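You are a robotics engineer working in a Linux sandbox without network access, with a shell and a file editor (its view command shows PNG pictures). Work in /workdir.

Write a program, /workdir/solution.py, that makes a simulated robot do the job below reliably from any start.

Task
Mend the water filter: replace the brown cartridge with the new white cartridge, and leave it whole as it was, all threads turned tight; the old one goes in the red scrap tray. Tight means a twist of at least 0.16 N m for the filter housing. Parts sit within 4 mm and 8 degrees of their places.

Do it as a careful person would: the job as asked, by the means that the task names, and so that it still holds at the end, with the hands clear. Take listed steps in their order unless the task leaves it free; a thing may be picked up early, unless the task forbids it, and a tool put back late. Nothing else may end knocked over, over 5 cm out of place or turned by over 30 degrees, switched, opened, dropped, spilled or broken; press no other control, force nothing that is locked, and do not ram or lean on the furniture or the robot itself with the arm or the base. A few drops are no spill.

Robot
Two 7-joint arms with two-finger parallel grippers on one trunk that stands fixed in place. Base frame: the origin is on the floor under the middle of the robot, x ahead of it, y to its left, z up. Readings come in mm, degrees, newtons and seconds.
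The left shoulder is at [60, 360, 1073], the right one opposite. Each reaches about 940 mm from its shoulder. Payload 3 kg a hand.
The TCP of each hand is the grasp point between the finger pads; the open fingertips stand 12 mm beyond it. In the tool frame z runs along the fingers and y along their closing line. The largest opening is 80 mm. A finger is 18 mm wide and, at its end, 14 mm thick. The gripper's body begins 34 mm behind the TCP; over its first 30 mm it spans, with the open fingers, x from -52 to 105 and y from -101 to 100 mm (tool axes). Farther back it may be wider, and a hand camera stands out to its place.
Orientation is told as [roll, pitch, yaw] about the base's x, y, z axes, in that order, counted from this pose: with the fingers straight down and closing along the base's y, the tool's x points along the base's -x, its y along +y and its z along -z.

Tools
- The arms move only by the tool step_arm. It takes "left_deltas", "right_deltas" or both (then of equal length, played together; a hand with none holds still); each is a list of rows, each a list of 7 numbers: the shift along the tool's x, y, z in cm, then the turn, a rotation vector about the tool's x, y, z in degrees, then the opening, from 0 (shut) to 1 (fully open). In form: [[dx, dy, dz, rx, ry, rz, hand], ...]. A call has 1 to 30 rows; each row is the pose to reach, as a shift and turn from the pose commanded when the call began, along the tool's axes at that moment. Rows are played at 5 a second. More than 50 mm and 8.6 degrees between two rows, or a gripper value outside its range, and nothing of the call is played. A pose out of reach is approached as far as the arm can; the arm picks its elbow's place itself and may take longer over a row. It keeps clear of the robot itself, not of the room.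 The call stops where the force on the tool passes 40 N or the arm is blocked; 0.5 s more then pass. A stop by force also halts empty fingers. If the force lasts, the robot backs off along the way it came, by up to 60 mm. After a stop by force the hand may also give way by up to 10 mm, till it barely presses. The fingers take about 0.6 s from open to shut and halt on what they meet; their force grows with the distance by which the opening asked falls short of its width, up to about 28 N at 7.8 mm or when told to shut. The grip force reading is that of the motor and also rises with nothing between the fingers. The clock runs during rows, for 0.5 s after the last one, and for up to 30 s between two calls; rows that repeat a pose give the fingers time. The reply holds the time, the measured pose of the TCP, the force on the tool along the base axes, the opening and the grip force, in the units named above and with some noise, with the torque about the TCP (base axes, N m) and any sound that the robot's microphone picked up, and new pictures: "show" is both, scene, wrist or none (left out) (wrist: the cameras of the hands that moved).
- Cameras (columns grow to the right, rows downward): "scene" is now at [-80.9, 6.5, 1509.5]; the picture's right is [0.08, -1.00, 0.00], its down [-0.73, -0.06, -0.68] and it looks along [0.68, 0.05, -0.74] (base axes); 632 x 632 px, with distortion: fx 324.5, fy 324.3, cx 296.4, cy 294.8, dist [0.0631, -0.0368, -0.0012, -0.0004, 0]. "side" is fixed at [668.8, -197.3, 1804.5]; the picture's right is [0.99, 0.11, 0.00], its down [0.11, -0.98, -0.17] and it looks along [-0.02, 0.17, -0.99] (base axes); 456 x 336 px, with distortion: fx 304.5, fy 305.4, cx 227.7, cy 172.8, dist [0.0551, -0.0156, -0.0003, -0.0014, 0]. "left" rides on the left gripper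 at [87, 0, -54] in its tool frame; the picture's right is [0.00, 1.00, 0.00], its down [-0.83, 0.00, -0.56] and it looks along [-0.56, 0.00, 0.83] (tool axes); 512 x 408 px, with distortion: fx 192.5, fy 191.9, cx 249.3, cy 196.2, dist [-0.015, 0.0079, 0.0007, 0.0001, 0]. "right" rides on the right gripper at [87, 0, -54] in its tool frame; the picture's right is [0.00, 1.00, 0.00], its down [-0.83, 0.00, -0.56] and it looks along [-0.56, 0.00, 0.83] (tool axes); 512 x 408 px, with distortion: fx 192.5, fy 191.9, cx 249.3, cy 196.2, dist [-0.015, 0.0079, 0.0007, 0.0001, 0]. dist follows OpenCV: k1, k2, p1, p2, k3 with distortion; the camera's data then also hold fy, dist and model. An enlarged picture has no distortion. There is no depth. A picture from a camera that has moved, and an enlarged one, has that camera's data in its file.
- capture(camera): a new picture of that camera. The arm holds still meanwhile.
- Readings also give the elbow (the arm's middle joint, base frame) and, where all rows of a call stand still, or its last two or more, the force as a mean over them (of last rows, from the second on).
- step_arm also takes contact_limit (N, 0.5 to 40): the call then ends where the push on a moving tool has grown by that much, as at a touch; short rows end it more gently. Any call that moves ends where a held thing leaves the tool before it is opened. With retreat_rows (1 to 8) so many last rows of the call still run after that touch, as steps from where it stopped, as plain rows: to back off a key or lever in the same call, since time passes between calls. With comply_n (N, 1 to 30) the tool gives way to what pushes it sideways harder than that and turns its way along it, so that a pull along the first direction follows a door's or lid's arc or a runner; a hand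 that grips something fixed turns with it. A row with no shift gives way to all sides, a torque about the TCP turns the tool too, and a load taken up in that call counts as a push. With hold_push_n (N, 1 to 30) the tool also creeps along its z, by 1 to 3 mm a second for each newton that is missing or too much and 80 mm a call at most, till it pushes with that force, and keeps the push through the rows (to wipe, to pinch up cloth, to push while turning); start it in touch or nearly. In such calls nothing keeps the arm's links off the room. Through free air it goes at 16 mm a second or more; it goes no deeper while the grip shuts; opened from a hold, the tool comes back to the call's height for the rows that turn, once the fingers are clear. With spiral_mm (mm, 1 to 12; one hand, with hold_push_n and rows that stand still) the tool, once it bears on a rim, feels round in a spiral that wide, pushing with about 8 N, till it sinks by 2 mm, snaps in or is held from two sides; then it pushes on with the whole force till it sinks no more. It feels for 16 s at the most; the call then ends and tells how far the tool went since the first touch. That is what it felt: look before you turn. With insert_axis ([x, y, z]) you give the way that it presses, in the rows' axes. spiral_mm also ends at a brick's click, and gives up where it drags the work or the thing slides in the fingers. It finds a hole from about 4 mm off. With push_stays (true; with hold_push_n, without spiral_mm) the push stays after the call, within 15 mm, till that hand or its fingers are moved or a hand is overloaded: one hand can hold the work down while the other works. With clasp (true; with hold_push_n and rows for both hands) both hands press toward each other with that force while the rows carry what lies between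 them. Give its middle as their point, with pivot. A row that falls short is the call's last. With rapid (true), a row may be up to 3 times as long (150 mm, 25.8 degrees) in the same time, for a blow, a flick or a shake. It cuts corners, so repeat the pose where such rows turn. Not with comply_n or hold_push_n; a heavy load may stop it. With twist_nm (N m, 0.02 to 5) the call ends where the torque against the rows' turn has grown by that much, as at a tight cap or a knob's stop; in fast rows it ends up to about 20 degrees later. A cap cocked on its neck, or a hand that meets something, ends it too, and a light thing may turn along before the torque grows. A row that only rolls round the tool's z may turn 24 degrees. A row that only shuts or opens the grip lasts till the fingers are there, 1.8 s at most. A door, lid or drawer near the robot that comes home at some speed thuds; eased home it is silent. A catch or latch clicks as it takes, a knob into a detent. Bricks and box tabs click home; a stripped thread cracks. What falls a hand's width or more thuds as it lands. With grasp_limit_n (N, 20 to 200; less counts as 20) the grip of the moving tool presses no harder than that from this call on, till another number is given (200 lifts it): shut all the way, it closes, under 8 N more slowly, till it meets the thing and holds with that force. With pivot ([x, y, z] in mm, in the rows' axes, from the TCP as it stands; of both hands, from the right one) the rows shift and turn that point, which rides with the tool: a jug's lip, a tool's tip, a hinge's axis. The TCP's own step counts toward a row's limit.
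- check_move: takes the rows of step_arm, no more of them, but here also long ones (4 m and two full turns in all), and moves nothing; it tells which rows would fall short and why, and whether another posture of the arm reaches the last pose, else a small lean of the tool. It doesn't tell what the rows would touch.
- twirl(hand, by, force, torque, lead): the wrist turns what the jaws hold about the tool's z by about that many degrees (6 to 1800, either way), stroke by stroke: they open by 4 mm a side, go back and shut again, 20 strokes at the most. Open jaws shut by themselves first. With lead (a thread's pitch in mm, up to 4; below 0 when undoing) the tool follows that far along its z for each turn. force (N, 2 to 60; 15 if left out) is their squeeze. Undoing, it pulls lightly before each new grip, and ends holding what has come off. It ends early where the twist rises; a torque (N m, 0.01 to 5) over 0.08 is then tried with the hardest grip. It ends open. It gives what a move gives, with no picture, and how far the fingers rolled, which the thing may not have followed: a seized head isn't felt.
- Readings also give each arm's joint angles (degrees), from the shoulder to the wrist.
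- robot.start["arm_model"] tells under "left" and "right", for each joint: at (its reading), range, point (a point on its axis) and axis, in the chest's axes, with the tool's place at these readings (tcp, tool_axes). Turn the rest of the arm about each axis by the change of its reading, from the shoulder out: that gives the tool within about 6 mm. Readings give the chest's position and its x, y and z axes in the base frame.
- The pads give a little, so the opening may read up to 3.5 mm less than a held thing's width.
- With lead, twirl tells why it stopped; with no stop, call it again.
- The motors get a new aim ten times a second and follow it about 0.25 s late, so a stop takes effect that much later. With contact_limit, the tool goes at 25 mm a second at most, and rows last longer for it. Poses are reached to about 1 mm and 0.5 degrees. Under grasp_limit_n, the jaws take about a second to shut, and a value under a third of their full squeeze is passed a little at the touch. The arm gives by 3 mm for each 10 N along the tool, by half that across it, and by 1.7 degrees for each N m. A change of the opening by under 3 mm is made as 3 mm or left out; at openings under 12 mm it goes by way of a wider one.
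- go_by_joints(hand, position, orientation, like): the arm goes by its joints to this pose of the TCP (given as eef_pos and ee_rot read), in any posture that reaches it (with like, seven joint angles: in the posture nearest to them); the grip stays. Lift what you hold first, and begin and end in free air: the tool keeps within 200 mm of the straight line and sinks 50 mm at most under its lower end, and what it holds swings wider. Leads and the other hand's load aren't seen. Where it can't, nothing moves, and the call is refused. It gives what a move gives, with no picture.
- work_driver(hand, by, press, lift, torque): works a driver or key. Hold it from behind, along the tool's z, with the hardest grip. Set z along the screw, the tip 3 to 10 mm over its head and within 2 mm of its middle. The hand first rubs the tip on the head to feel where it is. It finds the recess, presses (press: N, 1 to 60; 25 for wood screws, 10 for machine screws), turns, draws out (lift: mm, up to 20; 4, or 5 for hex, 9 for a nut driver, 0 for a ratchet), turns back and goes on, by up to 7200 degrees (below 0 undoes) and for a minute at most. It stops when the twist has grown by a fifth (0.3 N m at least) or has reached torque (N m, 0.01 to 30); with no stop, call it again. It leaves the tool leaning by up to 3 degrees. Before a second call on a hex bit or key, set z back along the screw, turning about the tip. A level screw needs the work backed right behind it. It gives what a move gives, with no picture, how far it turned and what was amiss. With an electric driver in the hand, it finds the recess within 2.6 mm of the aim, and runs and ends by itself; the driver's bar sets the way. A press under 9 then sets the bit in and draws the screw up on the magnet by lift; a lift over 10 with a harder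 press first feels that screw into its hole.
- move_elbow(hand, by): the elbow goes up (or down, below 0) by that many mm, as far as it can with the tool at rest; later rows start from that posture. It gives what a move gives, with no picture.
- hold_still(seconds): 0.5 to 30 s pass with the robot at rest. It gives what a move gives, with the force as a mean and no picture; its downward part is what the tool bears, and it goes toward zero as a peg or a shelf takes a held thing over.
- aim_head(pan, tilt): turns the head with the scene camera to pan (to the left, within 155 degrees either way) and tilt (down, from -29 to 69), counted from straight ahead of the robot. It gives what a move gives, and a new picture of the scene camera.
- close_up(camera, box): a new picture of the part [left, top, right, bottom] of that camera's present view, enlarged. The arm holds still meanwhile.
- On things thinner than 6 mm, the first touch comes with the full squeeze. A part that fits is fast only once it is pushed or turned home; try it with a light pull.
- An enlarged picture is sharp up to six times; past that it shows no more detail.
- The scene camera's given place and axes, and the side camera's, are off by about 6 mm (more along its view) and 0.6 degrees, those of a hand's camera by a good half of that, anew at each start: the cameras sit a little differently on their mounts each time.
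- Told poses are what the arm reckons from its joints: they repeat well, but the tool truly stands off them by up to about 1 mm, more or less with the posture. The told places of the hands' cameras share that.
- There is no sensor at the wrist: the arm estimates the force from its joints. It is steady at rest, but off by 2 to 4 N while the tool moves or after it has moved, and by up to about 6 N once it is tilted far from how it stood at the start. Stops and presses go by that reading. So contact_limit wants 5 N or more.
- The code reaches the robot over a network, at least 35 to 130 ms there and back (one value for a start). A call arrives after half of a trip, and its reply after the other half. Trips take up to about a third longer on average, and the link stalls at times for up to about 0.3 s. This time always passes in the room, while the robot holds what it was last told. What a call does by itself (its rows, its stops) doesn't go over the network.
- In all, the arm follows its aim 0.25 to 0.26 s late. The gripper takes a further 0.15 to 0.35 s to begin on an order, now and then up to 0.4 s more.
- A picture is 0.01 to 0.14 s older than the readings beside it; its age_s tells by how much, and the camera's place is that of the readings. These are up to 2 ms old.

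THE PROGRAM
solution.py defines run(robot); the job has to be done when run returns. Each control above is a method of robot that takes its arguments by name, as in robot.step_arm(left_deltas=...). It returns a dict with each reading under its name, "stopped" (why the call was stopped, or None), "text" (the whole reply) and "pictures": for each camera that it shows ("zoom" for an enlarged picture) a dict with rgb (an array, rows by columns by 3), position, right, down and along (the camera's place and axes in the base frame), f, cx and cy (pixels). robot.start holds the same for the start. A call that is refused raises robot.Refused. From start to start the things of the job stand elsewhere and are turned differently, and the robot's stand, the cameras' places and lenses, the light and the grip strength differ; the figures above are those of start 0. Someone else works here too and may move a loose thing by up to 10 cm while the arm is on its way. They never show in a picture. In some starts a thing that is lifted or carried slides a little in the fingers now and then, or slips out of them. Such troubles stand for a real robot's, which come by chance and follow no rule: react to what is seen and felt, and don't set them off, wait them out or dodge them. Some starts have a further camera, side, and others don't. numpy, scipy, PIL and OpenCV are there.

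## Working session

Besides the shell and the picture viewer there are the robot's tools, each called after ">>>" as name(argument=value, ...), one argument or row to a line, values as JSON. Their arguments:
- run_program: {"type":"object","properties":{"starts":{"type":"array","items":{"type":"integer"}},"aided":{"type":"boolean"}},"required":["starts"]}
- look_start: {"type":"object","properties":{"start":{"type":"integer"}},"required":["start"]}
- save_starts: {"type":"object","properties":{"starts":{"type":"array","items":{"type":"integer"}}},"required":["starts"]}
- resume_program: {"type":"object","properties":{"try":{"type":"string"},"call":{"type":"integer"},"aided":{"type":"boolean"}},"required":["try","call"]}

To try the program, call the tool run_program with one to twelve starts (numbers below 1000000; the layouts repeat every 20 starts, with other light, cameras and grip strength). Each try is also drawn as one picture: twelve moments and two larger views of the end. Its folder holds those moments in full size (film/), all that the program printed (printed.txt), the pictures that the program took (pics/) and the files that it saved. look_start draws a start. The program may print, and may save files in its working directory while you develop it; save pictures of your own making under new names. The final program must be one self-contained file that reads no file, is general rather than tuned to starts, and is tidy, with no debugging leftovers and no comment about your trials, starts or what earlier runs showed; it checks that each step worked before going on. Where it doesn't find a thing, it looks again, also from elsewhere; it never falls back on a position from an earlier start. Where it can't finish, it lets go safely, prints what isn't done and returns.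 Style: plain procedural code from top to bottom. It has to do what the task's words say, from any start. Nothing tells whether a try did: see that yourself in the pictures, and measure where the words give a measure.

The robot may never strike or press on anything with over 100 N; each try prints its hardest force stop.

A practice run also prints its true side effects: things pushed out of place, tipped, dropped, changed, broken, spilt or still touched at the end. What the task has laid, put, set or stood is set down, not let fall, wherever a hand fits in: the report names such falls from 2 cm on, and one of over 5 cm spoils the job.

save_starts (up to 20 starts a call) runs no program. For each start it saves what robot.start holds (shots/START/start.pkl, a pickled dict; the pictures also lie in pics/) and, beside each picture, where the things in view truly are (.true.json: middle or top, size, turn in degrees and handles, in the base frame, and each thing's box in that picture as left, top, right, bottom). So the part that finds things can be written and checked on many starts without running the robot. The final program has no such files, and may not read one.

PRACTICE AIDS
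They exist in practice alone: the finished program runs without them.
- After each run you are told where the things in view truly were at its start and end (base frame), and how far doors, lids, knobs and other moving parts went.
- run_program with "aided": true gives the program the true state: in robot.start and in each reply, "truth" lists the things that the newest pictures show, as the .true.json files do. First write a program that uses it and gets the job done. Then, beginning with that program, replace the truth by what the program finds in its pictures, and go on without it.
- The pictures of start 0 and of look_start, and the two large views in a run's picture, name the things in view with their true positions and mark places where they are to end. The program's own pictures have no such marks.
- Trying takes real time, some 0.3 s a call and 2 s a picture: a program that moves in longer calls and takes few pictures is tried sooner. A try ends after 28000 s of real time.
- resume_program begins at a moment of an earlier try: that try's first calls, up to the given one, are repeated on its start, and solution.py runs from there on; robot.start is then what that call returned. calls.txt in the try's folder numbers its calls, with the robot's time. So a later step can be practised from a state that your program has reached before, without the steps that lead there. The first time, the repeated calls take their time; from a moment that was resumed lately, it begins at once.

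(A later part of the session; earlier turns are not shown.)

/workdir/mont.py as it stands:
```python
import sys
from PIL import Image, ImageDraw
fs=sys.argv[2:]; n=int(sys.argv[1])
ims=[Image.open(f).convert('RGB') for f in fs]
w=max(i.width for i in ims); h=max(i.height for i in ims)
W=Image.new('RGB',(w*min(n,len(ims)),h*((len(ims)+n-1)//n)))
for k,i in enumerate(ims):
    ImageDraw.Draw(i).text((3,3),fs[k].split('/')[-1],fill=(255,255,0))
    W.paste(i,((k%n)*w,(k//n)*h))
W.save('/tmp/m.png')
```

View /tmp/m.png

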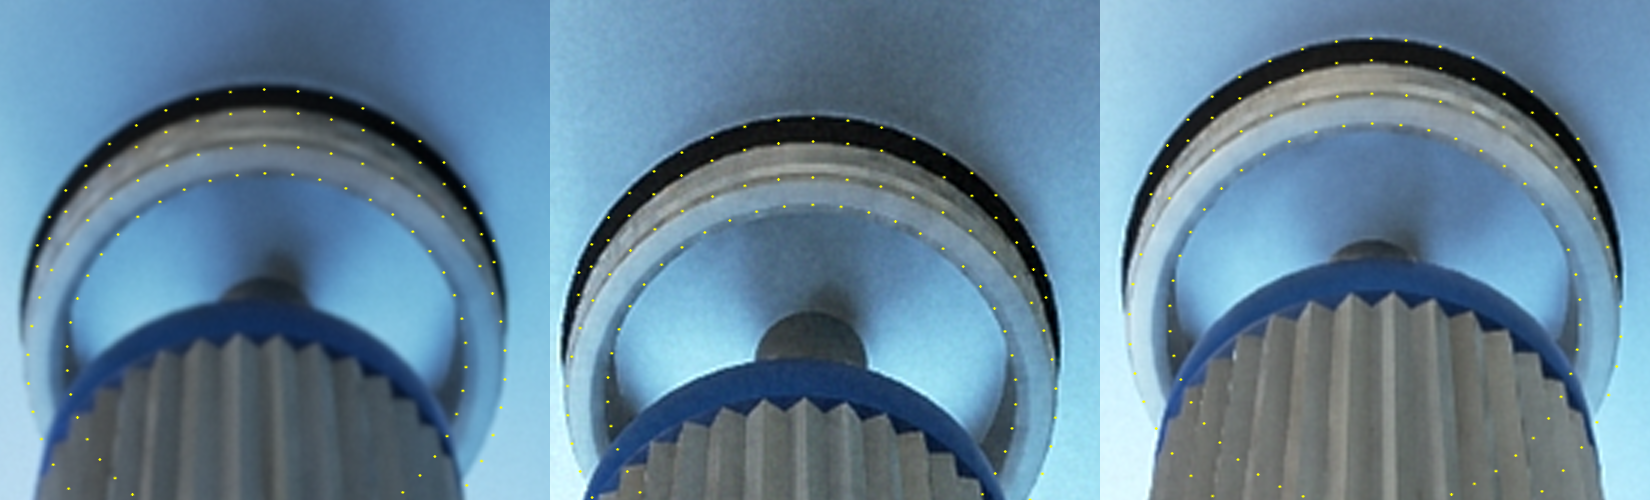

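```bash
cd /workdir; ls; cat p1_vision.py
```

```text
dev.py
dims.py
dims2.py
e1.py
e2.py
e3.py
e4.py
e5.py
e6.py
e7.py
e8.py
lib0.py
mk.sh
mont.py
p1_vision.py
pics
rect.py
runs
shots
solution.py
start0
stats.py
survey.py
t1.py
t2.py
t3.py
t4.py
import cv2
import numpy as np
from scipy.optimize import least_squares
from scipy.spatial.transform import Rotation

UP = np.array([0.0, 0.0, 1.0])
TABLE = 750.0
TRAY_FLOOR = TABLE + 4.0
SEAT = TABLE + 31.0

# The parts are round. Heights count along the axis from the part's top, in mm.
# rims:  (radius, height, flat end that it borders: 1 top / -1 bottom / 0 none, 1 if it borders the side)
# paint: (radius, height, flat end that it lies on, 1 if it lies on the side, 1 blue / -1 not blue)
HOUSING = {
    'length': 141.0, 'radius': 28.5,
    'rims': [(28.6, 0, 1, 1), (17.7, 0, 1, 0), (28.5, -30.7, 0, 1), (31, -141, -1, 1)],
    'paint': [(23, 0, 1, 0, 1), (28.5, -10, 0, 1, 1), (28.5, -26, 0, 1, 1), (31, -136, 0, 1, 1), (36, 0, 1, 0, -1)]}
CARTRIDGE = {
    'length': 115.0, 'radius': 20.5,
    'rims': [(20.5, 0, 1, 1), (7, 0, 1, 0), (20.5, -7, 0, 1), (20.5, -115, -1, 1), (7, -115, -1, 0)],
    'paint': [(14, 0, 1, 0, 1), (20.5, -3.5, 0, 1, 1), (20.5, -22, 0, 1, -1), (20.5, -90, 0, 1, -1),
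              (20.5, -111.5, 0, 1, 1), (14, -115, -1, 0, 1), (28, 0, 1, 0, -1)]}
PLUGGED = {
    'length': 115.0, 'radius': 20.5,
    'rims': [(20.5, 0, 1, 1), (15.6, 4, 1, 1), (8, 19.3, 1, 1), (20.5, -7, 0, 1), (20.5, -115, -1, 1)],
    'paint': [(18.3, 0, 0, 1, 1), (20.5, -3.5, 0, 1, 1), (20.5, -22, 0, 1, -1), (20.5, -90, 0, 1, -1),
              (20.5, -111.5, 0, 1, 1), (8.5, 11, 0, 1, -1), (28, 0, 1, 0, -1)]}
STOPPER = {
    'length': 31.0, 'radius': 8.5,
    'rims': [(8.5, 0, 1, 1), (16, -15, 1, 1), (16, -19, -1, 1)], 'paint': []}
COLLAR = {
    'length': 14.0, 'radius': 26.0,
    'rims': [(26, 0, 1, 1), (22.5, 0, 1, 0), (29, -12, 0, 1)], 'paint': []}


def unit(v):
    return v / np.maximum(np.linalg.norm(v, axis=-1, keepdims=True), 1e-9)


def turned(degrees):
    return Rotation.from_rotvec(degrees, degrees=True).as_matrix()


def make_view(picture, mount=(0, 0, 0, 0, 0, 0)):
    """A picture as a pinhole view, with the camera's place put right by its mount error."""
    rgb = np.ascontiguousarray(picture['rgb'])
    f, centre = float(picture['f']), np.array([picture['cx'], picture['cy']], float)
    if picture.get('dist') is not None:
        plain = np.array([[f, 0, centre[0]], [0, f, centre[1]], [0, 0, 1]])
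        lens = plain.copy()
        lens[1, 1] = picture.get('fy', f)
        rgb = cv2.undistort(rgb, lens, np.array(picture['dist'], float), None, plain)
    axes = Rotation.from_matrix(np.column_stack([picture[k] for k in ('right', 'down', 'along')])).as_matrix()
    mount = np.array(mount, float)
    view = {'rgb': rgb, 'f': f, 'centre': centre,
            'eye': np.array(picture['position'], float) + axes @ mount[:3], 'axes': axes @ turned(mount[3:])}

    logs = np.log(cv2.GaussianBlur(rgb.astype(np.float32), (0, 0), 1.1) + 10)
    gx, gy = (cv2.Sobel(logs, cv2.CV_32F, i, 1 - i) / 8 for i in (1, 0))
    energy = (gx * gx + gy * gy).sum(2)
    view['logs'] = logs
    view['grain'] = max(float(np.sqrt(np.percentile(energy, 35))), 0.003)
    view['edges'] = (np.dstack([(gx * gx - gy * gy).sum(2), 2 * (gx * gy).sum(2)])
                     / (energy + (0.015 + 2 * view['grain']) ** 2)[..., None])
    bright = logs[..., 1] >= np.percentile(logs[..., 1], 70)
    view['tint'] = logs - logs[..., 1:2] - np.median((logs - logs[..., 1:2])[bright], axis=0)
    view['blue'] = np.clip((view['tint'][..., 2] - 0.08) / 0.14, 0, 1)
    return view


def pixels(view, points):
    d = (points - view['eye']) @ view['axes']
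    return view['centre'] + view['f'] * d[..., :2] / np.maximum(d[..., 2:], 1.0)


def on_level(view, uv, height):
    """Where the rays through these pixels meet a level plane."""
    rays = np.concatenate([(uv - view['centre']) / view['f'], np.ones_like(uv[..., :1])], -1) @ view['axes'].T
    return view['eye'] + rays * (height - view['eye'][2]) / np.minimum(rays[..., 2:], -1e-3)


def lookup(image, uv):
    """The image's values at these pixels; zero outside it."""
    flat = uv.reshape(-1, 2).astype(np.float32)
    padded = np.concatenate([flat, np.zeros((-len(flat) % 1024, 2), np.float32)]).reshape(-1, 1024, 2)
    values = cv2.remap(image, padded, None, cv2.INTER_LINEAR)
    return values.reshape((-1,) + image.shape[2:])[:len(flat)].reshape(uv.shape[:-1] + image.shape[2:])


def circles(view, rows, tops, ups, count):
    """For N poses, points round each row's circle: place, pixel, outward direction in the picture, and if seen."""
    rows = np.array(rows, float)
    radius, height, end, side = (rows[None, :, None, i] for i in range(4))
    to_eye = view['eye'] - tops
    over = (to_eye * ups).sum(1)
    toward = to_eye - ups * over[:, None]
    away = np.linalg.norm(toward, axis=1)
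    toward = unit(toward + 1e-6)
    across = np.cross(ups, toward)
    angle = np.linspace(0, 2 * np.pi, count, endpoint=False)
    cos, sin = np.cos(angle)[None, :, None], np.sin(angle)[None, :, None]
    radial = (cos * toward[:, None] + sin * across[:, None])[:, None]
    tangent = (cos * across[:, None] - sin * toward[:, None])[:, None]
    points = tops[:, None, None] + height[..., None] * ups[:, None, None] + radius[..., None] * radial
    uv = pixels(view, points)
    normal = unit(pixels(view, points + 0.5 * tangent) - uv)[..., ::-1] * (1, -1)
    side_seen = (side > 0) & (away[:, None, None] * np.cos(angle) > radius + 0.05 * away[:, None, None])
    end_seen = end * (over[:, None, None] - height) > 0.1 * away[:, None, None]
    return points, uv, normal, side_seen | end_seen


def pose_scores(view, part, tops, ups, slack):
    """How well the part matches the picture at each pose (0 to about 1), when it may be off by slack mm."""
    reach = np.median(np.linalg.norm(tops - view['eye'], axis=1))
    blur = max(0.5 * slack * view['f'] / reach, 0.7)
    edges = cv2.GaussianBlur(view['edges'], (0, 0), blur) * max(1.0, blur / 2.0)
    scores = []
    for i in range(0, len(tops), 3000):
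        chunk = tops[i:i + 3000], ups[i:i + 3000]
        _, uv, normal, seen = circles(view, part['rims'], *chunk, 24)
        field = lookup(edges, uv)
        match = (field[..., 0] * (normal[..., 0] ** 2 - normal[..., 1] ** 2)
                 + field[..., 1] * 2 * normal[..., 0] * normal[..., 1])
        score = (match * seen).sum((1, 2)) / np.maximum(seen.sum((1, 2)), 1)
        if part['paint']:
            _, uv, _, seen = circles(view, part['paint'], *chunk, 12)
            blue = lookup(view['blue'], uv)
            wanted = np.array(part['paint'])[None, :, None, 4] > 0
            hit, miss = ((blue * seen * w).sum((1, 2)) / np.maximum((seen * w).sum((1, 2)), 1) for w in (wanted, ~wanted))
            score = np.maximum(score, 0) * (0.25 + 0.75 * np.clip(hit - 0.7 * miss, 0, 1))
        scores.append(score)
    return np.concatenate(scores)


def fit_pose(view, part, top, up, leeway):
    """Moves a nearly right pose onto the rims in the picture.

    leeway is how far it may well be off: along x, y, z in mm and in tilt in degrees.
    Gives the top, the axis and the share of the rims that lies on edges.
    """
    def moved(x, points):
        return top + x[:3] + (points - top) @ turned(x[3:]).T

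    spread = np.array(list(leeway) + [leeway[3]] * 2, float)
    x, share = np.zeros(6), 0.0
    for width in (6.0, 4.0, 2.5):
        points, uv, normal, seen = circles(view, part['rims'], (top + x[:3])[None], (turned(x[3:]) @ up)[None], 72)
        points, uv, normal = points[seen], uv[seen], normal[seen]
        steps = np.arange(-8, 8.1, 0.5)
        profile = lookup(view['logs'], uv[:, None] + steps[None, :, None] * normal[:, None])
        slope = 2 * np.linalg.norm(np.gradient(profile, axis=1), axis=2)
        peak = np.zeros(slope.shape, bool)
        peak[:, 2:-2] = (slope[:, 2:-2] >= slope[:, 1:-3]) & (slope[:, 2:-2] > slope[:, 3:-1])
        best = (peak * np.sqrt(slope) * np.exp(-(steps / width) ** 2)).argmax(1)
        index = np.arange(len(best))
        good = peak[index, best] & (slope[index, best] > 0.006 + 2.2 * view['grain']) & (profile.min((1, 2)) > 0)
        if good.sum() < 12:
            return top, up, 0.0
        around = np.clip(best[:, None] + np.arange(-2, 3), 0, len(steps) - 1)
        weight = slope[index[:, None], around] ** 4 + 1e-12
        offset = (weight * steps[around]).sum(1) / weight.sum(1)
        found, normal = (uv + offset[:, None] * normal)[good], normal[good]
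        model = top + (points[good] - top - x[:3]) @ turned(x[3:])

        def misfit(x):
            return np.concatenate([((pixels(view, moved(x, model)) - found) * normal).sum(1), 0.7 * x / spread])

        result = least_squares(misfit, x, loss='cauchy', f_scale=0.3 * width, x_scale=np.minimum(spread, 1), max_nfev=25)
        x = result.x
        share = float((np.abs(result.fun[:-6]) < 1.3).sum() / len(good))
    return top + x[:3], turned(x[3:]) @ up, share


def grid(*ranges):
    return np.stack(np.meshgrid(*ranges, indexing='ij'), -1).reshape(-1, len(ranges))


def span(half, step):
    n = int(np.ceil(half / step))
    return np.arange(-n, n + 1) * step


def fit_standing(view, part, guess, reach, rise=0.0):
    """An upright part within reach (sideways) and rise (up or down) of a guess: its top and the fit's share."""
    top = np.array(guess, float)
    for half, height, step in ((reach, rise, 2.0), (2.0, min(rise, 2.0), 0.7)):
        tops = top + grid(span(half, step), span(half, step), span(height, step))
        top = tops[pose_scores(view, part, tops, np.tile(UP, (len(tops), 1)), step).argmax()]
    top, _, share = fit_pose(view, part, top, UP, (3, 3, max(rise, 0.02), 0.01))
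    return top, share


def fit_mount(pictures, part, guess):
    """A hand camera's mount error, from its pictures of one upright part: the error, the part's top, the misfit in mm."""
    told = [make_view(picture) for picture in pictures]
    x = np.concatenate([np.zeros(6), guess])
    for reach, rise in ((14, 10), (2, 2)):
        seen = []
        for picture in pictures:
            view = make_view(picture, x[:6])
            top, share = fit_standing(view, part, x[6:], reach, rise)
            seen.append((top - view['eye']) @ view['axes'] if share > 0.35 else None)
        if sum(q is not None for q in seen) < 3:
            return np.zeros(6), guess, np.inf

        def misfit(x):
            errors = []
            for view, q in zip(told, seen):
                if q is not None:
                    e = ((x[6:] - view['eye']) @ view['axes'] - x[:3]) @ turned(x[3:6]) - q
                    errors.append(e - 0.6 * unit(q) * (e @ unit(q)))
            return np.concatenate(errors + [0.2 * x[:3] / 4, 0.2 * x[3:6] / 0.4, [0.2 * (x[8] - guess[2]) / 0.5]])

        result = least_squares(misfit, x, loss='soft_l1', f_scale=0.4)
        x = result.x
    return x[:6], x[6:], float(np.abs(result.fun[:-7]).max())
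```

```bash
cd /workdir; cat lib0.py; cat e7.py; cat e8.py; cat dev.py; cat t1.py; cat mk.sh; ls runs; nproc; free -g
```

```text
import numpy as np, time
from scipy.spatial.transform import Rotation as Rot
D0=np.diag([-1.,1.,-1.])
S={}
T={}
NC=[0]
def upd(r):
    NC[0]+=1
    if NC[0]>400: raise RuntimeError('watchdog')
    for k,v in r.items():
        if k not in('pictures','truth'): S[k]=v
    if 'truth' in r and r['truth']:
        tr=r['truth']
        if isinstance(tr,dict): tr=tr.get('things',[])
        for t in tr: T[t['name']]=t
    return r
def RR(rpy): return Rot.from_euler('xyz',rpy,degrees=True).as_matrix()@D0
def pose(h): return np.array(S[h+'_eef_pos'],float), RR(S[h+'_ee_rot'])
G={'left':1.0,'right':1.0}
def rows_to(h,p,R,g=None,step=40.,astep=7.,hold=0):
    p0,R0=pose(h)
    if R is None: R=R0
    d=R0.T@(np.array(p,float)-p0); rv=Rot.from_matrix(R0.T@R).as_rotvec(degrees=True)
    n=int(max(1,np.ceil(np.linalg.norm(d)/step),np.ceil(np.linalg.norm(rv)/astep)))
    if g is None: g=G[h]
    G[h]=g
    rows=[list(d*(i/n)/10)+list(rv*i/n)+[g] for i in range(1,n+1)]
    rows+= [rows[-1]]*hold
    return rows
def rep(tag,h,r):
    print(tag,'t',S['time'],'pos',S[h+'_eef_pos'],'rot',S[h+'_ee_rot'],'F',S[h+'_contact_force'],'Tq',S[h+'_torque'],'gap',S[h+'_finger_gap'],'gf',S[h+'_grip_force'],'stopped',r['stopped'])
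    extra=[l for l in r['text'].split('\n') if not l.startswith(('left_','right_','time','chest','head'))]
    if extra: print('    |',' | '.join(extra))
def move(robot,h,p,R=None,g=None,step=40.,astep=7.,hold=0,tag='move',**kw):
    for _ in range(3):
        rows=rows_to(h,p,R,g,step,astep,hold)
        last=len(rows)<=30
        r=upd(robot.step_arm(**{h+'_deltas':[[float(x) for x in q] for q in rows[:30]]},**kw))
        rep(tag,h,r)
        if last or r['stopped']: return r
def raw(robot,h,rows,tag='raw',**kw):
    G[h]=rows[-1][6]
    r=upd(robot.step_arm(**{h+'_deltas':[[float(x) for x in q] for q in rows]},**kw)); rep(tag,h,r); return r
def grip(robot,h,g,n=1,**kw):
    return raw(robot,h,[[0,0,0,0,0,0,g]]*n,tag='grip',**kw)
def truth(robot,cam='side',names=('filter housing','cartridge stopper','brown cartridge','white cartridge','water filter base')):
    r=upd(robot.capture(camera=cam))
    tr=r['truth']
    if isinstance(tr,dict): tr=tr.get('things',[])
    for t in tr:
        if t['name'] in names: print('      T',t['name'],t['centre'],t['yaw'],t['tilt'],t['foot_top_z'])
    return r
NAMES=('filter housing','cartridge stopper','brown cartridge','white cartridge','water filter base','red scrap tray','teal tray')
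LAST={}
def tr(robot,h,tag,held=None):
    for cam in (h,):
        r=upd(robot.capture(camera=cam))
    p,R=pose(h)
    s=''
    for t in r['truth']:
        n=t['name']
        if n not in NAMES: continue
        c=np.array(t['centre'])
        if n==held: s+=' HELD rel %s tilt %s'%(np.round(R.T@(c-p),1),t['tilt'])
        elif n in LAST and np.linalg.norm(c-LAST[n])>2.5: s+=' MOVED %s %s->%s tilt %s'%(n,LAST[n],c,t['tilt'])
        LAST[n]=c
    print('##',tag,'t',S['time'],'gap',S[h+'_finger_gap'],s)
def rep(tag,h,r):
    if r['stopped'] or 'sound' in r['text']: print('   ',tag,S['time'],S[h+'_eef_pos'],[l[:100] for l in r['text'].split('\n') if l.startswith(('stopped','sound')) or 'sound' in l])
def C(n): return np.array(T[n]['centre'])
def rectdist(p,t,sz=None,off=(0,0)):
    a=np.radians(t['yaw']); d=p-np.array(t['centre'][:2]); u=abs(d[0]*np.cos(a)+d[1]*np.sin(a))-t['size'][0]/2; v=abs(-d[0]*np.sin(a)+d[1]*np.cos(a))-t['size'][1]/2
    return np.hypot(max(u,0),max(v,0))
def xy(c,z): return [c[0],c[1],z]
def run(robot):
    t0=time.time()
    upd(robot.start); V=RR([0,0,0])
    for n in T:
        if 'centre' in T[n]: LAST[n]=C(n)
    h='left'
    move(robot,'right',[450,-380,1100],V)
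    upd(robot.capture(camera='scene'))
    c=C('filter housing')
    move(robot,h,xy(c,1000),V); tr(robot,h,'above housing'); c=C('filter housing')
    for yaw in (-60,60,0):
        move(robot,h,xy(c,965),RR([0,0,yaw])); robot.close_up(camera=h,box=[160,140,340,284])
    tr(robot,h,'above housing'); c=C('filter housing')
    move(robot,h,xy(c,903),V,step=20)
    for k in range(3):
        r=upd(robot.twirl(hand=h,by=-1440,force=25,lead=-3)); rep('twirl',h,r)
        if r['stopped']: break
    G[h]=0; tr(robot,h,'off','filter housing')
    p,R=pose(h); move(robot,h,xy(p,1050),None,step=20); tr(robot,h,'lifted','filter housing')
    teal=T.get('teal tray') or dict(centre=C('white cartridge'),yaw=T['white cartridge']['yaw'],size=[160,200])
    w=C('white cartridge'); best=None
    for x in range(int(min(c[0],w[0]))-70,900,10):
        for y in range(int(c[1]),int(w[1])+160,10):
            q=np.array([x,y],float)
            if np.hypot(x-60,y-360)>765: continue
            m=min(rectdist(q,teal)-31+10,rectdist(q,T['water filter base'])-31,np.linalg.norm(q-c[:2])-120,np.linalg.norm(q-w[:2])-120, 35)-0.03*np.linalg.norm(q-c[:2])
            if best is None or m>best[0]: best=(m,q)
    park=best[1]; print('park',best)
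    move(robot,h,xy(park,1050),V); tr(robot,h,'over park','filter housing')
    move(robot,h,xy(park,890),V,step=25); tr(robot,h,'low park','filter housing')
    if S[h+'_finger_gap']<40: return
    move(robot,h,xy(park,860),V,step=3,contact_limit=6)
    grip(robot,h,1,n=2); move(robot,h,xy(park,980),V,step=25); tr(robot,h,'parked')
    move(robot,h,xy(c,970),V,g=0.5); tr(robot,h,'above stopper'); c=C('brown cartridge'); robot.close_up(camera=h,box=[160,140,340,284])
    move(robot,h,xy(c,914),V,step=15); grip(robot,h,0,n=2,grasp_limit_n=200); tr(robot,h,'stopper gripped','cartridge stopper')
    move(robot,h,xy(c,960),V,step=10); tr(robot,h,'stopper lifted','cartridge stopper')
    w=C('white cartridge')
    move(robot,h,xy(w,950),V); tr(robot,h,'stopper over white','cartridge stopper'); w=C('white cartridge')
    move(robot,h,xy(w,950),V);
    move(robot,h,xy(w,912),V,step=15); tr(robot,h,'stopper near white','cartridge stopper'); robot.close_up(camera=h,box=[170,200,330,328])
    if S[h+'_finger_gap']<10: return
    move(robot,h,xy(w,880),V,step=3,contact_limit=6); grip(robot,h,1,n=2)
    move(robot,h,xy(w,960),V,step=25); tr(robot,h,'stopper in')
    move(robot,h,[w[0]-80,w[1]+30,1000],V)
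    h='right'
    move(robot,h,xy(c,1100) if 0 else [c[0]-50,c[1]-50,1030],V); move(robot,h,xy(c,960),V); tr(robot,h,'above brown'); robot.close_up(camera=h,box=[160,140,340,284]); c=C('brown cartridge')
    move(robot,h,xy(c,880),V,step=20); grip(robot,h,0,n=2); tr(robot,h,'brown gripped','brown cartridge')
    move(robot,h,xy(c,995),V,step=15); tr(robot,h,'brown lifted','brown cartridge')
    red=C('red scrap tray')
    move(robot,h,xy(red,995),V); tr(robot,h,'brown over red','brown cartridge'); red=C('red scrap tray')
    move(robot,h,xy(red,995),V)
    move(robot,h,xy(red,868),V,step=25); tr(robot,h,'brown low','brown cartridge')
    move(robot,h,xy(red,835),V,step=3,contact_limit=6); grip(robot,h,1,n=2)
    move(robot,h,xy(red,1000),V,step=25); move(robot,h,[450,-380,1100],V); tr(robot,h,'brown in')
    h='left'
    move(robot,h,xy(w,950),V); tr(robot,h,'above white'); w=C('white cartridge'); robot.close_up(camera=h,box=[160,140,340,284])
    move(robot,h,xy(w,950),V)
    move(robot,h,xy(w,860),V,step=20); grip(robot,h,0,n=2); tr(robot,h,'white gripped','white cartridge')
    move(robot,h,xy(w,930),V,step=20); tr(robot,h,'white lifted','white cartridge')
    move(robot,h,xy(c,930),V); tr(robot,h,'white over base','white cartridge'); robot.close_up(camera=h,box=[170,100,330,228])
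    if S[h+'_finger_gap']<30: return
    move(robot,h,xy(c,875),V,step=3,contact_limit=6); grip(robot,h,1,n=2)
    move(robot,h,xy(c,980),V,step=25); tr(robot,h,'white in')
    move(robot,h,xy(park,960),V); tr(robot,h,'above housing'); park=C('filter housing'); robot.close_up(camera=h,box=[160,140,340,284])
    move(robot,h,xy(park,960),V)
    move(robot,h,xy(park,872),V,step=20); grip(robot,h,0,n=2); tr(robot,h,'housing gripped','filter housing')
    move(robot,h,xy(park,1050),V,step=25); tr(robot,h,'housing lifted','filter housing')
    move(robot,h,xy(c,1050),V); move(robot,h,xy(c,1050),V); tr(robot,h,'housing over','filter housing'); robot.close_up(camera=h,box=[170,80,330,208])
    if S[h+'_finger_gap']<40: return
    move(robot,h,xy(c,930),V,step=5,contact_limit=8); tr(robot,h,'housing low','filter housing'); robot.close_up(camera=h,box=[170,80,330,208])
    move(robot,h,xy(c,900),V,step=2,contact_limit=8); tr(robot,h,'housing on','filter housing')
    r=upd(robot.twirl(hand=h,by=1200,force=25,lead=3,torque=0.3)); rep('twirl',h,r); print(r['text'].split('\n')[-3:])
    move(robot,h,xy(c,1000),None,g=1,step=25); tr(robot,h,'end')
    print('wall',time.time()-t0)
def rep(tag,h,r):
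    if r['stopped']: print('   ',tag,r['stopped'][:90])
def st(robot,h,tag,cmd):
    upd(robot.capture(camera='scene'))
    print(tag,'defl %.1f'%(S[h+'_ee_rot'][2]-cmd),'z',S[h+'_eef_pos'][2],'F',S[h+'_contact_force'],'Tz',S[h+'_torque'][2],'hous',T['filter housing']['yaw'],'base',T['water filter base']['yaw'],T['water filter base']['centre'][:2])
def run(robot):
    upd(robot.start); h='left'
    c=T['filter housing']['centre']
    move(robot,h,[c[0],c[1],1000],RR([0,0,-50])); move(robot,h,[c[0],c[1],965],RR([0,0,-50]))
    move(robot,h,[c[0],c[1],903],RR([0,0,-50]),step=20); move(robot,h,[c[0],c[1],903],RR([0,0,-50]),step=20)
    grip(robot,h,0,n=2)
    cmd=S[h+'_ee_rot'][2]
    st(robot,h,'gripped',cmd)
    for k in range(4):
        raw(robot,h,[[0,0,0,0,0,-1*i,0] for i in (1,2)]); cmd+=2
        st(robot,h,'free',cmd)
    for k in range(5):
        r=raw(robot,h,[[0,0,0,0,0,-1.5*i,0] for i in (0,0,0,1,2,3,4)],hold_push_n=15); cmd+=6
        st(robot,h,'push',cmd)
    print(r['text'].split('\n')[-2:])
    for rows in ([[0,0,-0.02,0,0,-24,0],[0,0,-0.04,0,0,-48,0]],):
        try:
            raw(robot,h,rows); cmd+=48; st(robot,h,'fast',cmd)
        except robot.Refused as e: print('refused',e)
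import json, glob, pickle, numpy as np, cv2
from PIL import Image
def load(path):
    path=path.replace('.png','').replace('.json','')
    d=json.load(open(path+'.json'))
    for k in ('position','right','down','along','dist'):
        if k in d: d[k]=np.array(d[k],float)
    d['rgb']=np.array(Image.open(path+'.png').convert('RGB'))
    return d
def truth(s):
    th={}
    for f in glob.glob(f'shots/{s}/pics/*.true.json'):
        for t in json.load(open(f))['things']: th[t['name']]=t
    return th
def start(s): return pickle.load(open(f'shots/{s}/start.pkl','rb'))
def sheet(ims,n,path='/tmp/m.png',size=None):
    ims=[cv2.resize(i,size,interpolation=cv2.INTER_AREA) if size else i for i in ims]
    h=max(i.shape[0] for i in ims); w=max(i.shape[1] for i in ims)
    W=np.zeros((h*((len(ims)+n-1)//n),w*min(n,len(ims)),3),np.uint8)
    for k,i in enumerate(ims):
        if i.ndim==2: i=np.dstack([i]*3)
        W[k//n*h:k//n*h+i.shape[0],k%n*w:k%n*w+i.shape[1]]=i
    Image.fromarray(W).save(path)
from dev import *; from p1_vision import *; import time
np.set_printoptions(suppress=True,linewidth=150,precision=2)
def draw(v,part,top,up=UP,scale=1,im=None):
    if im is None: im=cv2.resize(v['rgb'],None,fx=scale,fy=scale,interpolation=cv2.INTER_CUBIC)
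    _,uv,n,seen=circles(v,part['rims'],np.array([top],float),np.array([up],float),48)
    for p in uv[seen]: cv2.circle(im,tuple(int(round(q)) for q in ((p+.5)*scale-.5)*8),6,(255,255,0),-1,cv2.LINE_AA,3)
    return im
if __name__=='__main__':
    ims=[]
    for s in (2,6):
        th=truth(s); c=np.array(th['filter housing']['centre']); w=np.array(th['white cartridge']['centre'])
        x=np.load(f'/tmp/cal{s}.npy'); z=sorted(glob.glob(f'runs/009_start{s}/pics/*zoom.png'))
        for k,part,g in ((2,HOUSING,[c[0],c[1],922]),(3,PLUGGED,[c[0],c[1],896]),(4,CARTRIDGE,[w[0],w[1],869]),(7,COLLAR,[c[0],c[1],795])):
            t=time.time(); v=make_view(load(z[k]),x[:6]); top,sh=fit_standing(v,part,g,8,4); print(s,k,top-g,sh,time.time()-t)
            ims.append(draw(v,part,top))
    sheet(ims,4)
#!/bin/bash
cat lib0.py $1 > solution.py
002_start0
003_start0
004_start0
005_start0
006_start0
007_start0
008_start0
009_start1
009_start2
009_start3
009_start4
009_start5
009_start6
010_start1
010_start4
010_start6
2
               total        used        free      shared  buff/cache   available
Mem:               3           0           3           0           0           3
Swap:              0           0           0
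```

```bash
cd /workdir; python mont.py 5 $(for s in 0 1 2 3 4 5 6 7 8 9 10 11 12 13 14 15 16 17 18 19; do echo shots/$s/pics/000_scene.png; done); python -c "
from PIL import Image
im=Image.open('/tmp/m.png'); print(im.size); im.thumbnail((2000,2000)); im.save('/tmp/m.png')"; cat t2.py t3.py t4.py rect.py | head -150; ls runs/009_start2 runs/009_start2/pics | head -80
```

```text
(3160, 2528)
from t1 import *
def rimfit(v,top,r,h,arc,w=7):
    # free radius/height of one rim, near arc only
    out=[]
    x=np.array([r,h],float)
    for w in (w,4,2.5):
        E=[]
        for vv,tp in zip(v,top):
            tw=unit((vv['eye']-tp)*[1,1,0]); ac=np.cross(UP,tw); a=np.radians(np.linspace(-arc,arc,60))
            rad=np.cos(a)[:,None]*tw+np.sin(a)[:,None]*ac; tan=np.cos(a)[:,None]*ac-np.sin(a)[:,None]*tw
            P=tp+x[1]*UP+x[0]*rad; uv=pixels(vv,P); n=unit(pixels(vv,P+.3*tan)-uv)[:,::-1]*(1,-1)
            st=np.arange(-9,9.1,.25); pr=lookup(vv['logs'],uv[:,None]+st[None,:,None]*n[:,None]); g=np.linalg.norm(np.gradient(pr,axis=1),axis=2)*np.exp(-(st/(2*w))**2)
            ok=pr.min((1,2))>0
            E.append((vv,tp,rad[ok],(uv+st[g.argmax(1)][:,None]*n)[ok],n[ok]))
        f=lambda x: np.concatenate([((pixels(vv,tp+x[1]*UP+x[0]*rad)-q)*n).sum(1) for vv,tp,rad,q,n in E])
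        rr=least_squares(f,x,loss='cauchy',f_scale=.7); x=rr.x
    return x,np.median(abs(rr.fun))
if __name__=='__main__':
    V={k:([],[]) for k in ('h','hl','p','c','col','hp')}
    for s in (1,2,3,4,5,6):
        th=truth(s); c=np.array(th['filter housing']['centre']); w=np.array(th['white cartridge']['centre'])
        z=sorted(glob.glob(f'runs/009_start{s}/pics/*zoom.png')); l=sorted(glob.glob(f'runs/009_start{s}/pics/*left.png'))
        m,top,e=fit_mount([load(f) for f in z[:3]+l[:1]],HOUSING,np.array([c[0]+2,c[1]-3,922])); print(s,m,top-c,'%.2f'%e); np.save(f'/tmp/m{s}.npy',m)
        for f in z[:3]: V['h'][0].append(make_view(load(f),m)); V['h'][1].append(top)
        V['hl'][0].append(make_view(load(l[1]),m)); V['hl'][1].append(top)
        if s in (2,3,5):
            for key,k,part,g in (('p',3,PLUGGED,[*top[:2],896]),('c',4,CARTRIDGE,[w[0],w[1],869])):
                v=make_view(load(z[k]),m); t,sh=fit_standing(v,part,g,3,0); V[key][0].append(v); V[key][1].append(t); print('   ',key,t-g,sh)
            V['col'][0].append(make_view(load(z[7]),m)); V['col'][1].append(np.r_[top[:2],795])
    for key,r,h,arc in (('h',28.5,0,180),('h',17.7,0,180),('h',28.5,-31,68),('hl',31,-141,65),('p',20.5,0,140),('p',20.5,-7,70),('p',16,4,140),('p',8.5,19,180),('c',20.5,0,130),('c',7,0,180),('col',26,0,110),('col',22.5,0,110),('col',29,-12,75),('col',26,-11,70)):
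        print(key,r,h,*rimfit(*V[key],r,h,arc))
from t1 import *
for s in (1,2,4,6):
    th=truth(s); c=np.array(th['filter housing']['centre'])
    z=sorted(glob.glob(f'runs/009_start{s}/pics/*zoom.png')); l=sorted(glob.glob(f'runs/009_start{s}/pics/*left.png'))
    print([f[-12:] for f in z[:3]+l[:3]])
    m,top,e=fit_mount([load(f) for f in z[:3]+l[1:2]],HOUSING,np.array([c[0]+2,c[1]-3,922])); print(s,m,top-c,'%.2f'%e); np.save(f'/tmp/m{s}.npy',m)
    for f in z[:3]+l[:3]:
        p=load(f); v=make_view(p,m); t,sh=fit_standing(v,HOUSING,top,4,4); print('   ',t-top,'%.2f'%sh,p['age_s'],'%.0f'%np.linalg.norm(top-v['eye']))
from t2 import *
ims=[]
V=([],[])
for s in (2,3,5):
    th=truth(s); c=np.array(th['filter housing']['centre'])
    z=sorted(glob.glob(f'runs/009_start{s}/pics/*zoom.png')); l=sorted(glob.glob(f'runs/009_start{s}/pics/*left.png'))
    m,top,e=fit_mount([load(f) for f in z[:3]],HOUSING,np.array([c[0],c[1],922])); np.save(f'/tmp/m{s}.npy',m)
    v=make_view(load(z[7]),m); V[0].append(v); V[1].append(np.r_[top[:2],781])
rims=[]
for r,h,arc in ((28.5,0,75),(26.5,3,75),(25.5,12,110),(22.5,12,110)):
    x,e=rimfit(*V,r,h,arc,w=3); print(r,h,x,e); rims.append((x[0],x[1],1 if h>5 else 0,1))
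for v,t in zip(*V):
    ims.append(draw(v,{'rims':rims},t,scale=3)[250:750,500:1050])
sheet(ims,3)
import pickle, json, glob, numpy as np, cv2
def project(pic,P):
    d=P-np.array(pic['position']); z=d@np.array(pic['along']); x=d@np.array(pic['right'])/z; y=d@np.array(pic['down'])/z
    if 'dist' in pic:
        k1,k2,p1,p2,k3=pic['dist']; r2=x*x+y*y; s=1+k1*r2+k2*r2**2+k3*r2**3
        x,y=x*s+2*p1*x*y+p2*(r2+2*x*x), y*s+p1*(r2+2*y*y)+2*p2*x*y
    return np.stack([pic['cx']+pic['f']*x,pic['cy']+pic.get('fy',pic['f'])*y],-1)
if __name__=='__main__':
  out=[]
  for s in range(20):
    d=pickle.load(open(f'shots/{s}/start.pkl','rb')); pic=d['pictures']['scene']
    xs=np.arange(1150,250,-3.); ys=np.arange(700,-500,-3.)
    X,Y=np.meshgrid(xs,ys,indexing='ij'); P=np.stack([X,Y,X*0+750],-1)
    uv=project(pic,P).astype(np.float32)
    im=cv2.remap(pic['rgb'],uv[...,0],uv[...,1],cv2.INTER_LINEAR)
    cv2.circle(im,(int((700-360)/3),int((1150-60)/3)),int(770/3),(255,255,0),1)
    cv2.circle(im,(int((700+360)/3),int((1150-60)/3)),int(770/3),(255,0,255),1)
    cv2.putText(im,str(s),(3,15),0,0.5,(0,255,0))
    out.append(im)
  W=np.vstack([np.hstack(out[i*4:i*4+4]) for i in range(5)])
  cv2.imwrite('/tmp/m.png',W[...,::-1])
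runs/009_start2:
calls.txt
film
film.png
pics
printed.txt
solution.py

runs/009_start2/pics:
000_left.json
000_left.png
000_right.json
000_right.png
000_scene.json
000_scene.png
000_side.json
000_side.png
002_scene.json
002_scene.png
004_left.json
004_left.png
006_zoom.json
006_zoom.png
009_zoom.json
009_zoom.png
011_zoom.json
011_zoom.png
012_left.json
012_left.png
018_left.json
018_left.png
020_left.json
020_left.png
022_left.json
022_left.png
025_left.json
025_left.png
029_left.json
029_left.png
032_left.json
032_left.png
033_zoom.json
033_zoom.png
036_left.json
036_left.png
038_left.json
038_left.png
040_left.json
040_left.png
044_left.json
044_left.png
045_zoom.json
045_zoom.png
049_left.json
049_left.png
054_right.json
054_right.png
055_zoom.json
055_zoom.png
059_right.json
059_right.png
061_right.json
061_right.png
063_right.json
063_right.png
066_right.json
066_right.png
072_right.json
072_right.png
074_left.json
074_left.png
075_zoom.json
075_zoom.png
080_left.json
080_left.png
082_left.json
082_left.png
084_left.json
084_left.png
085_zoom.json
```

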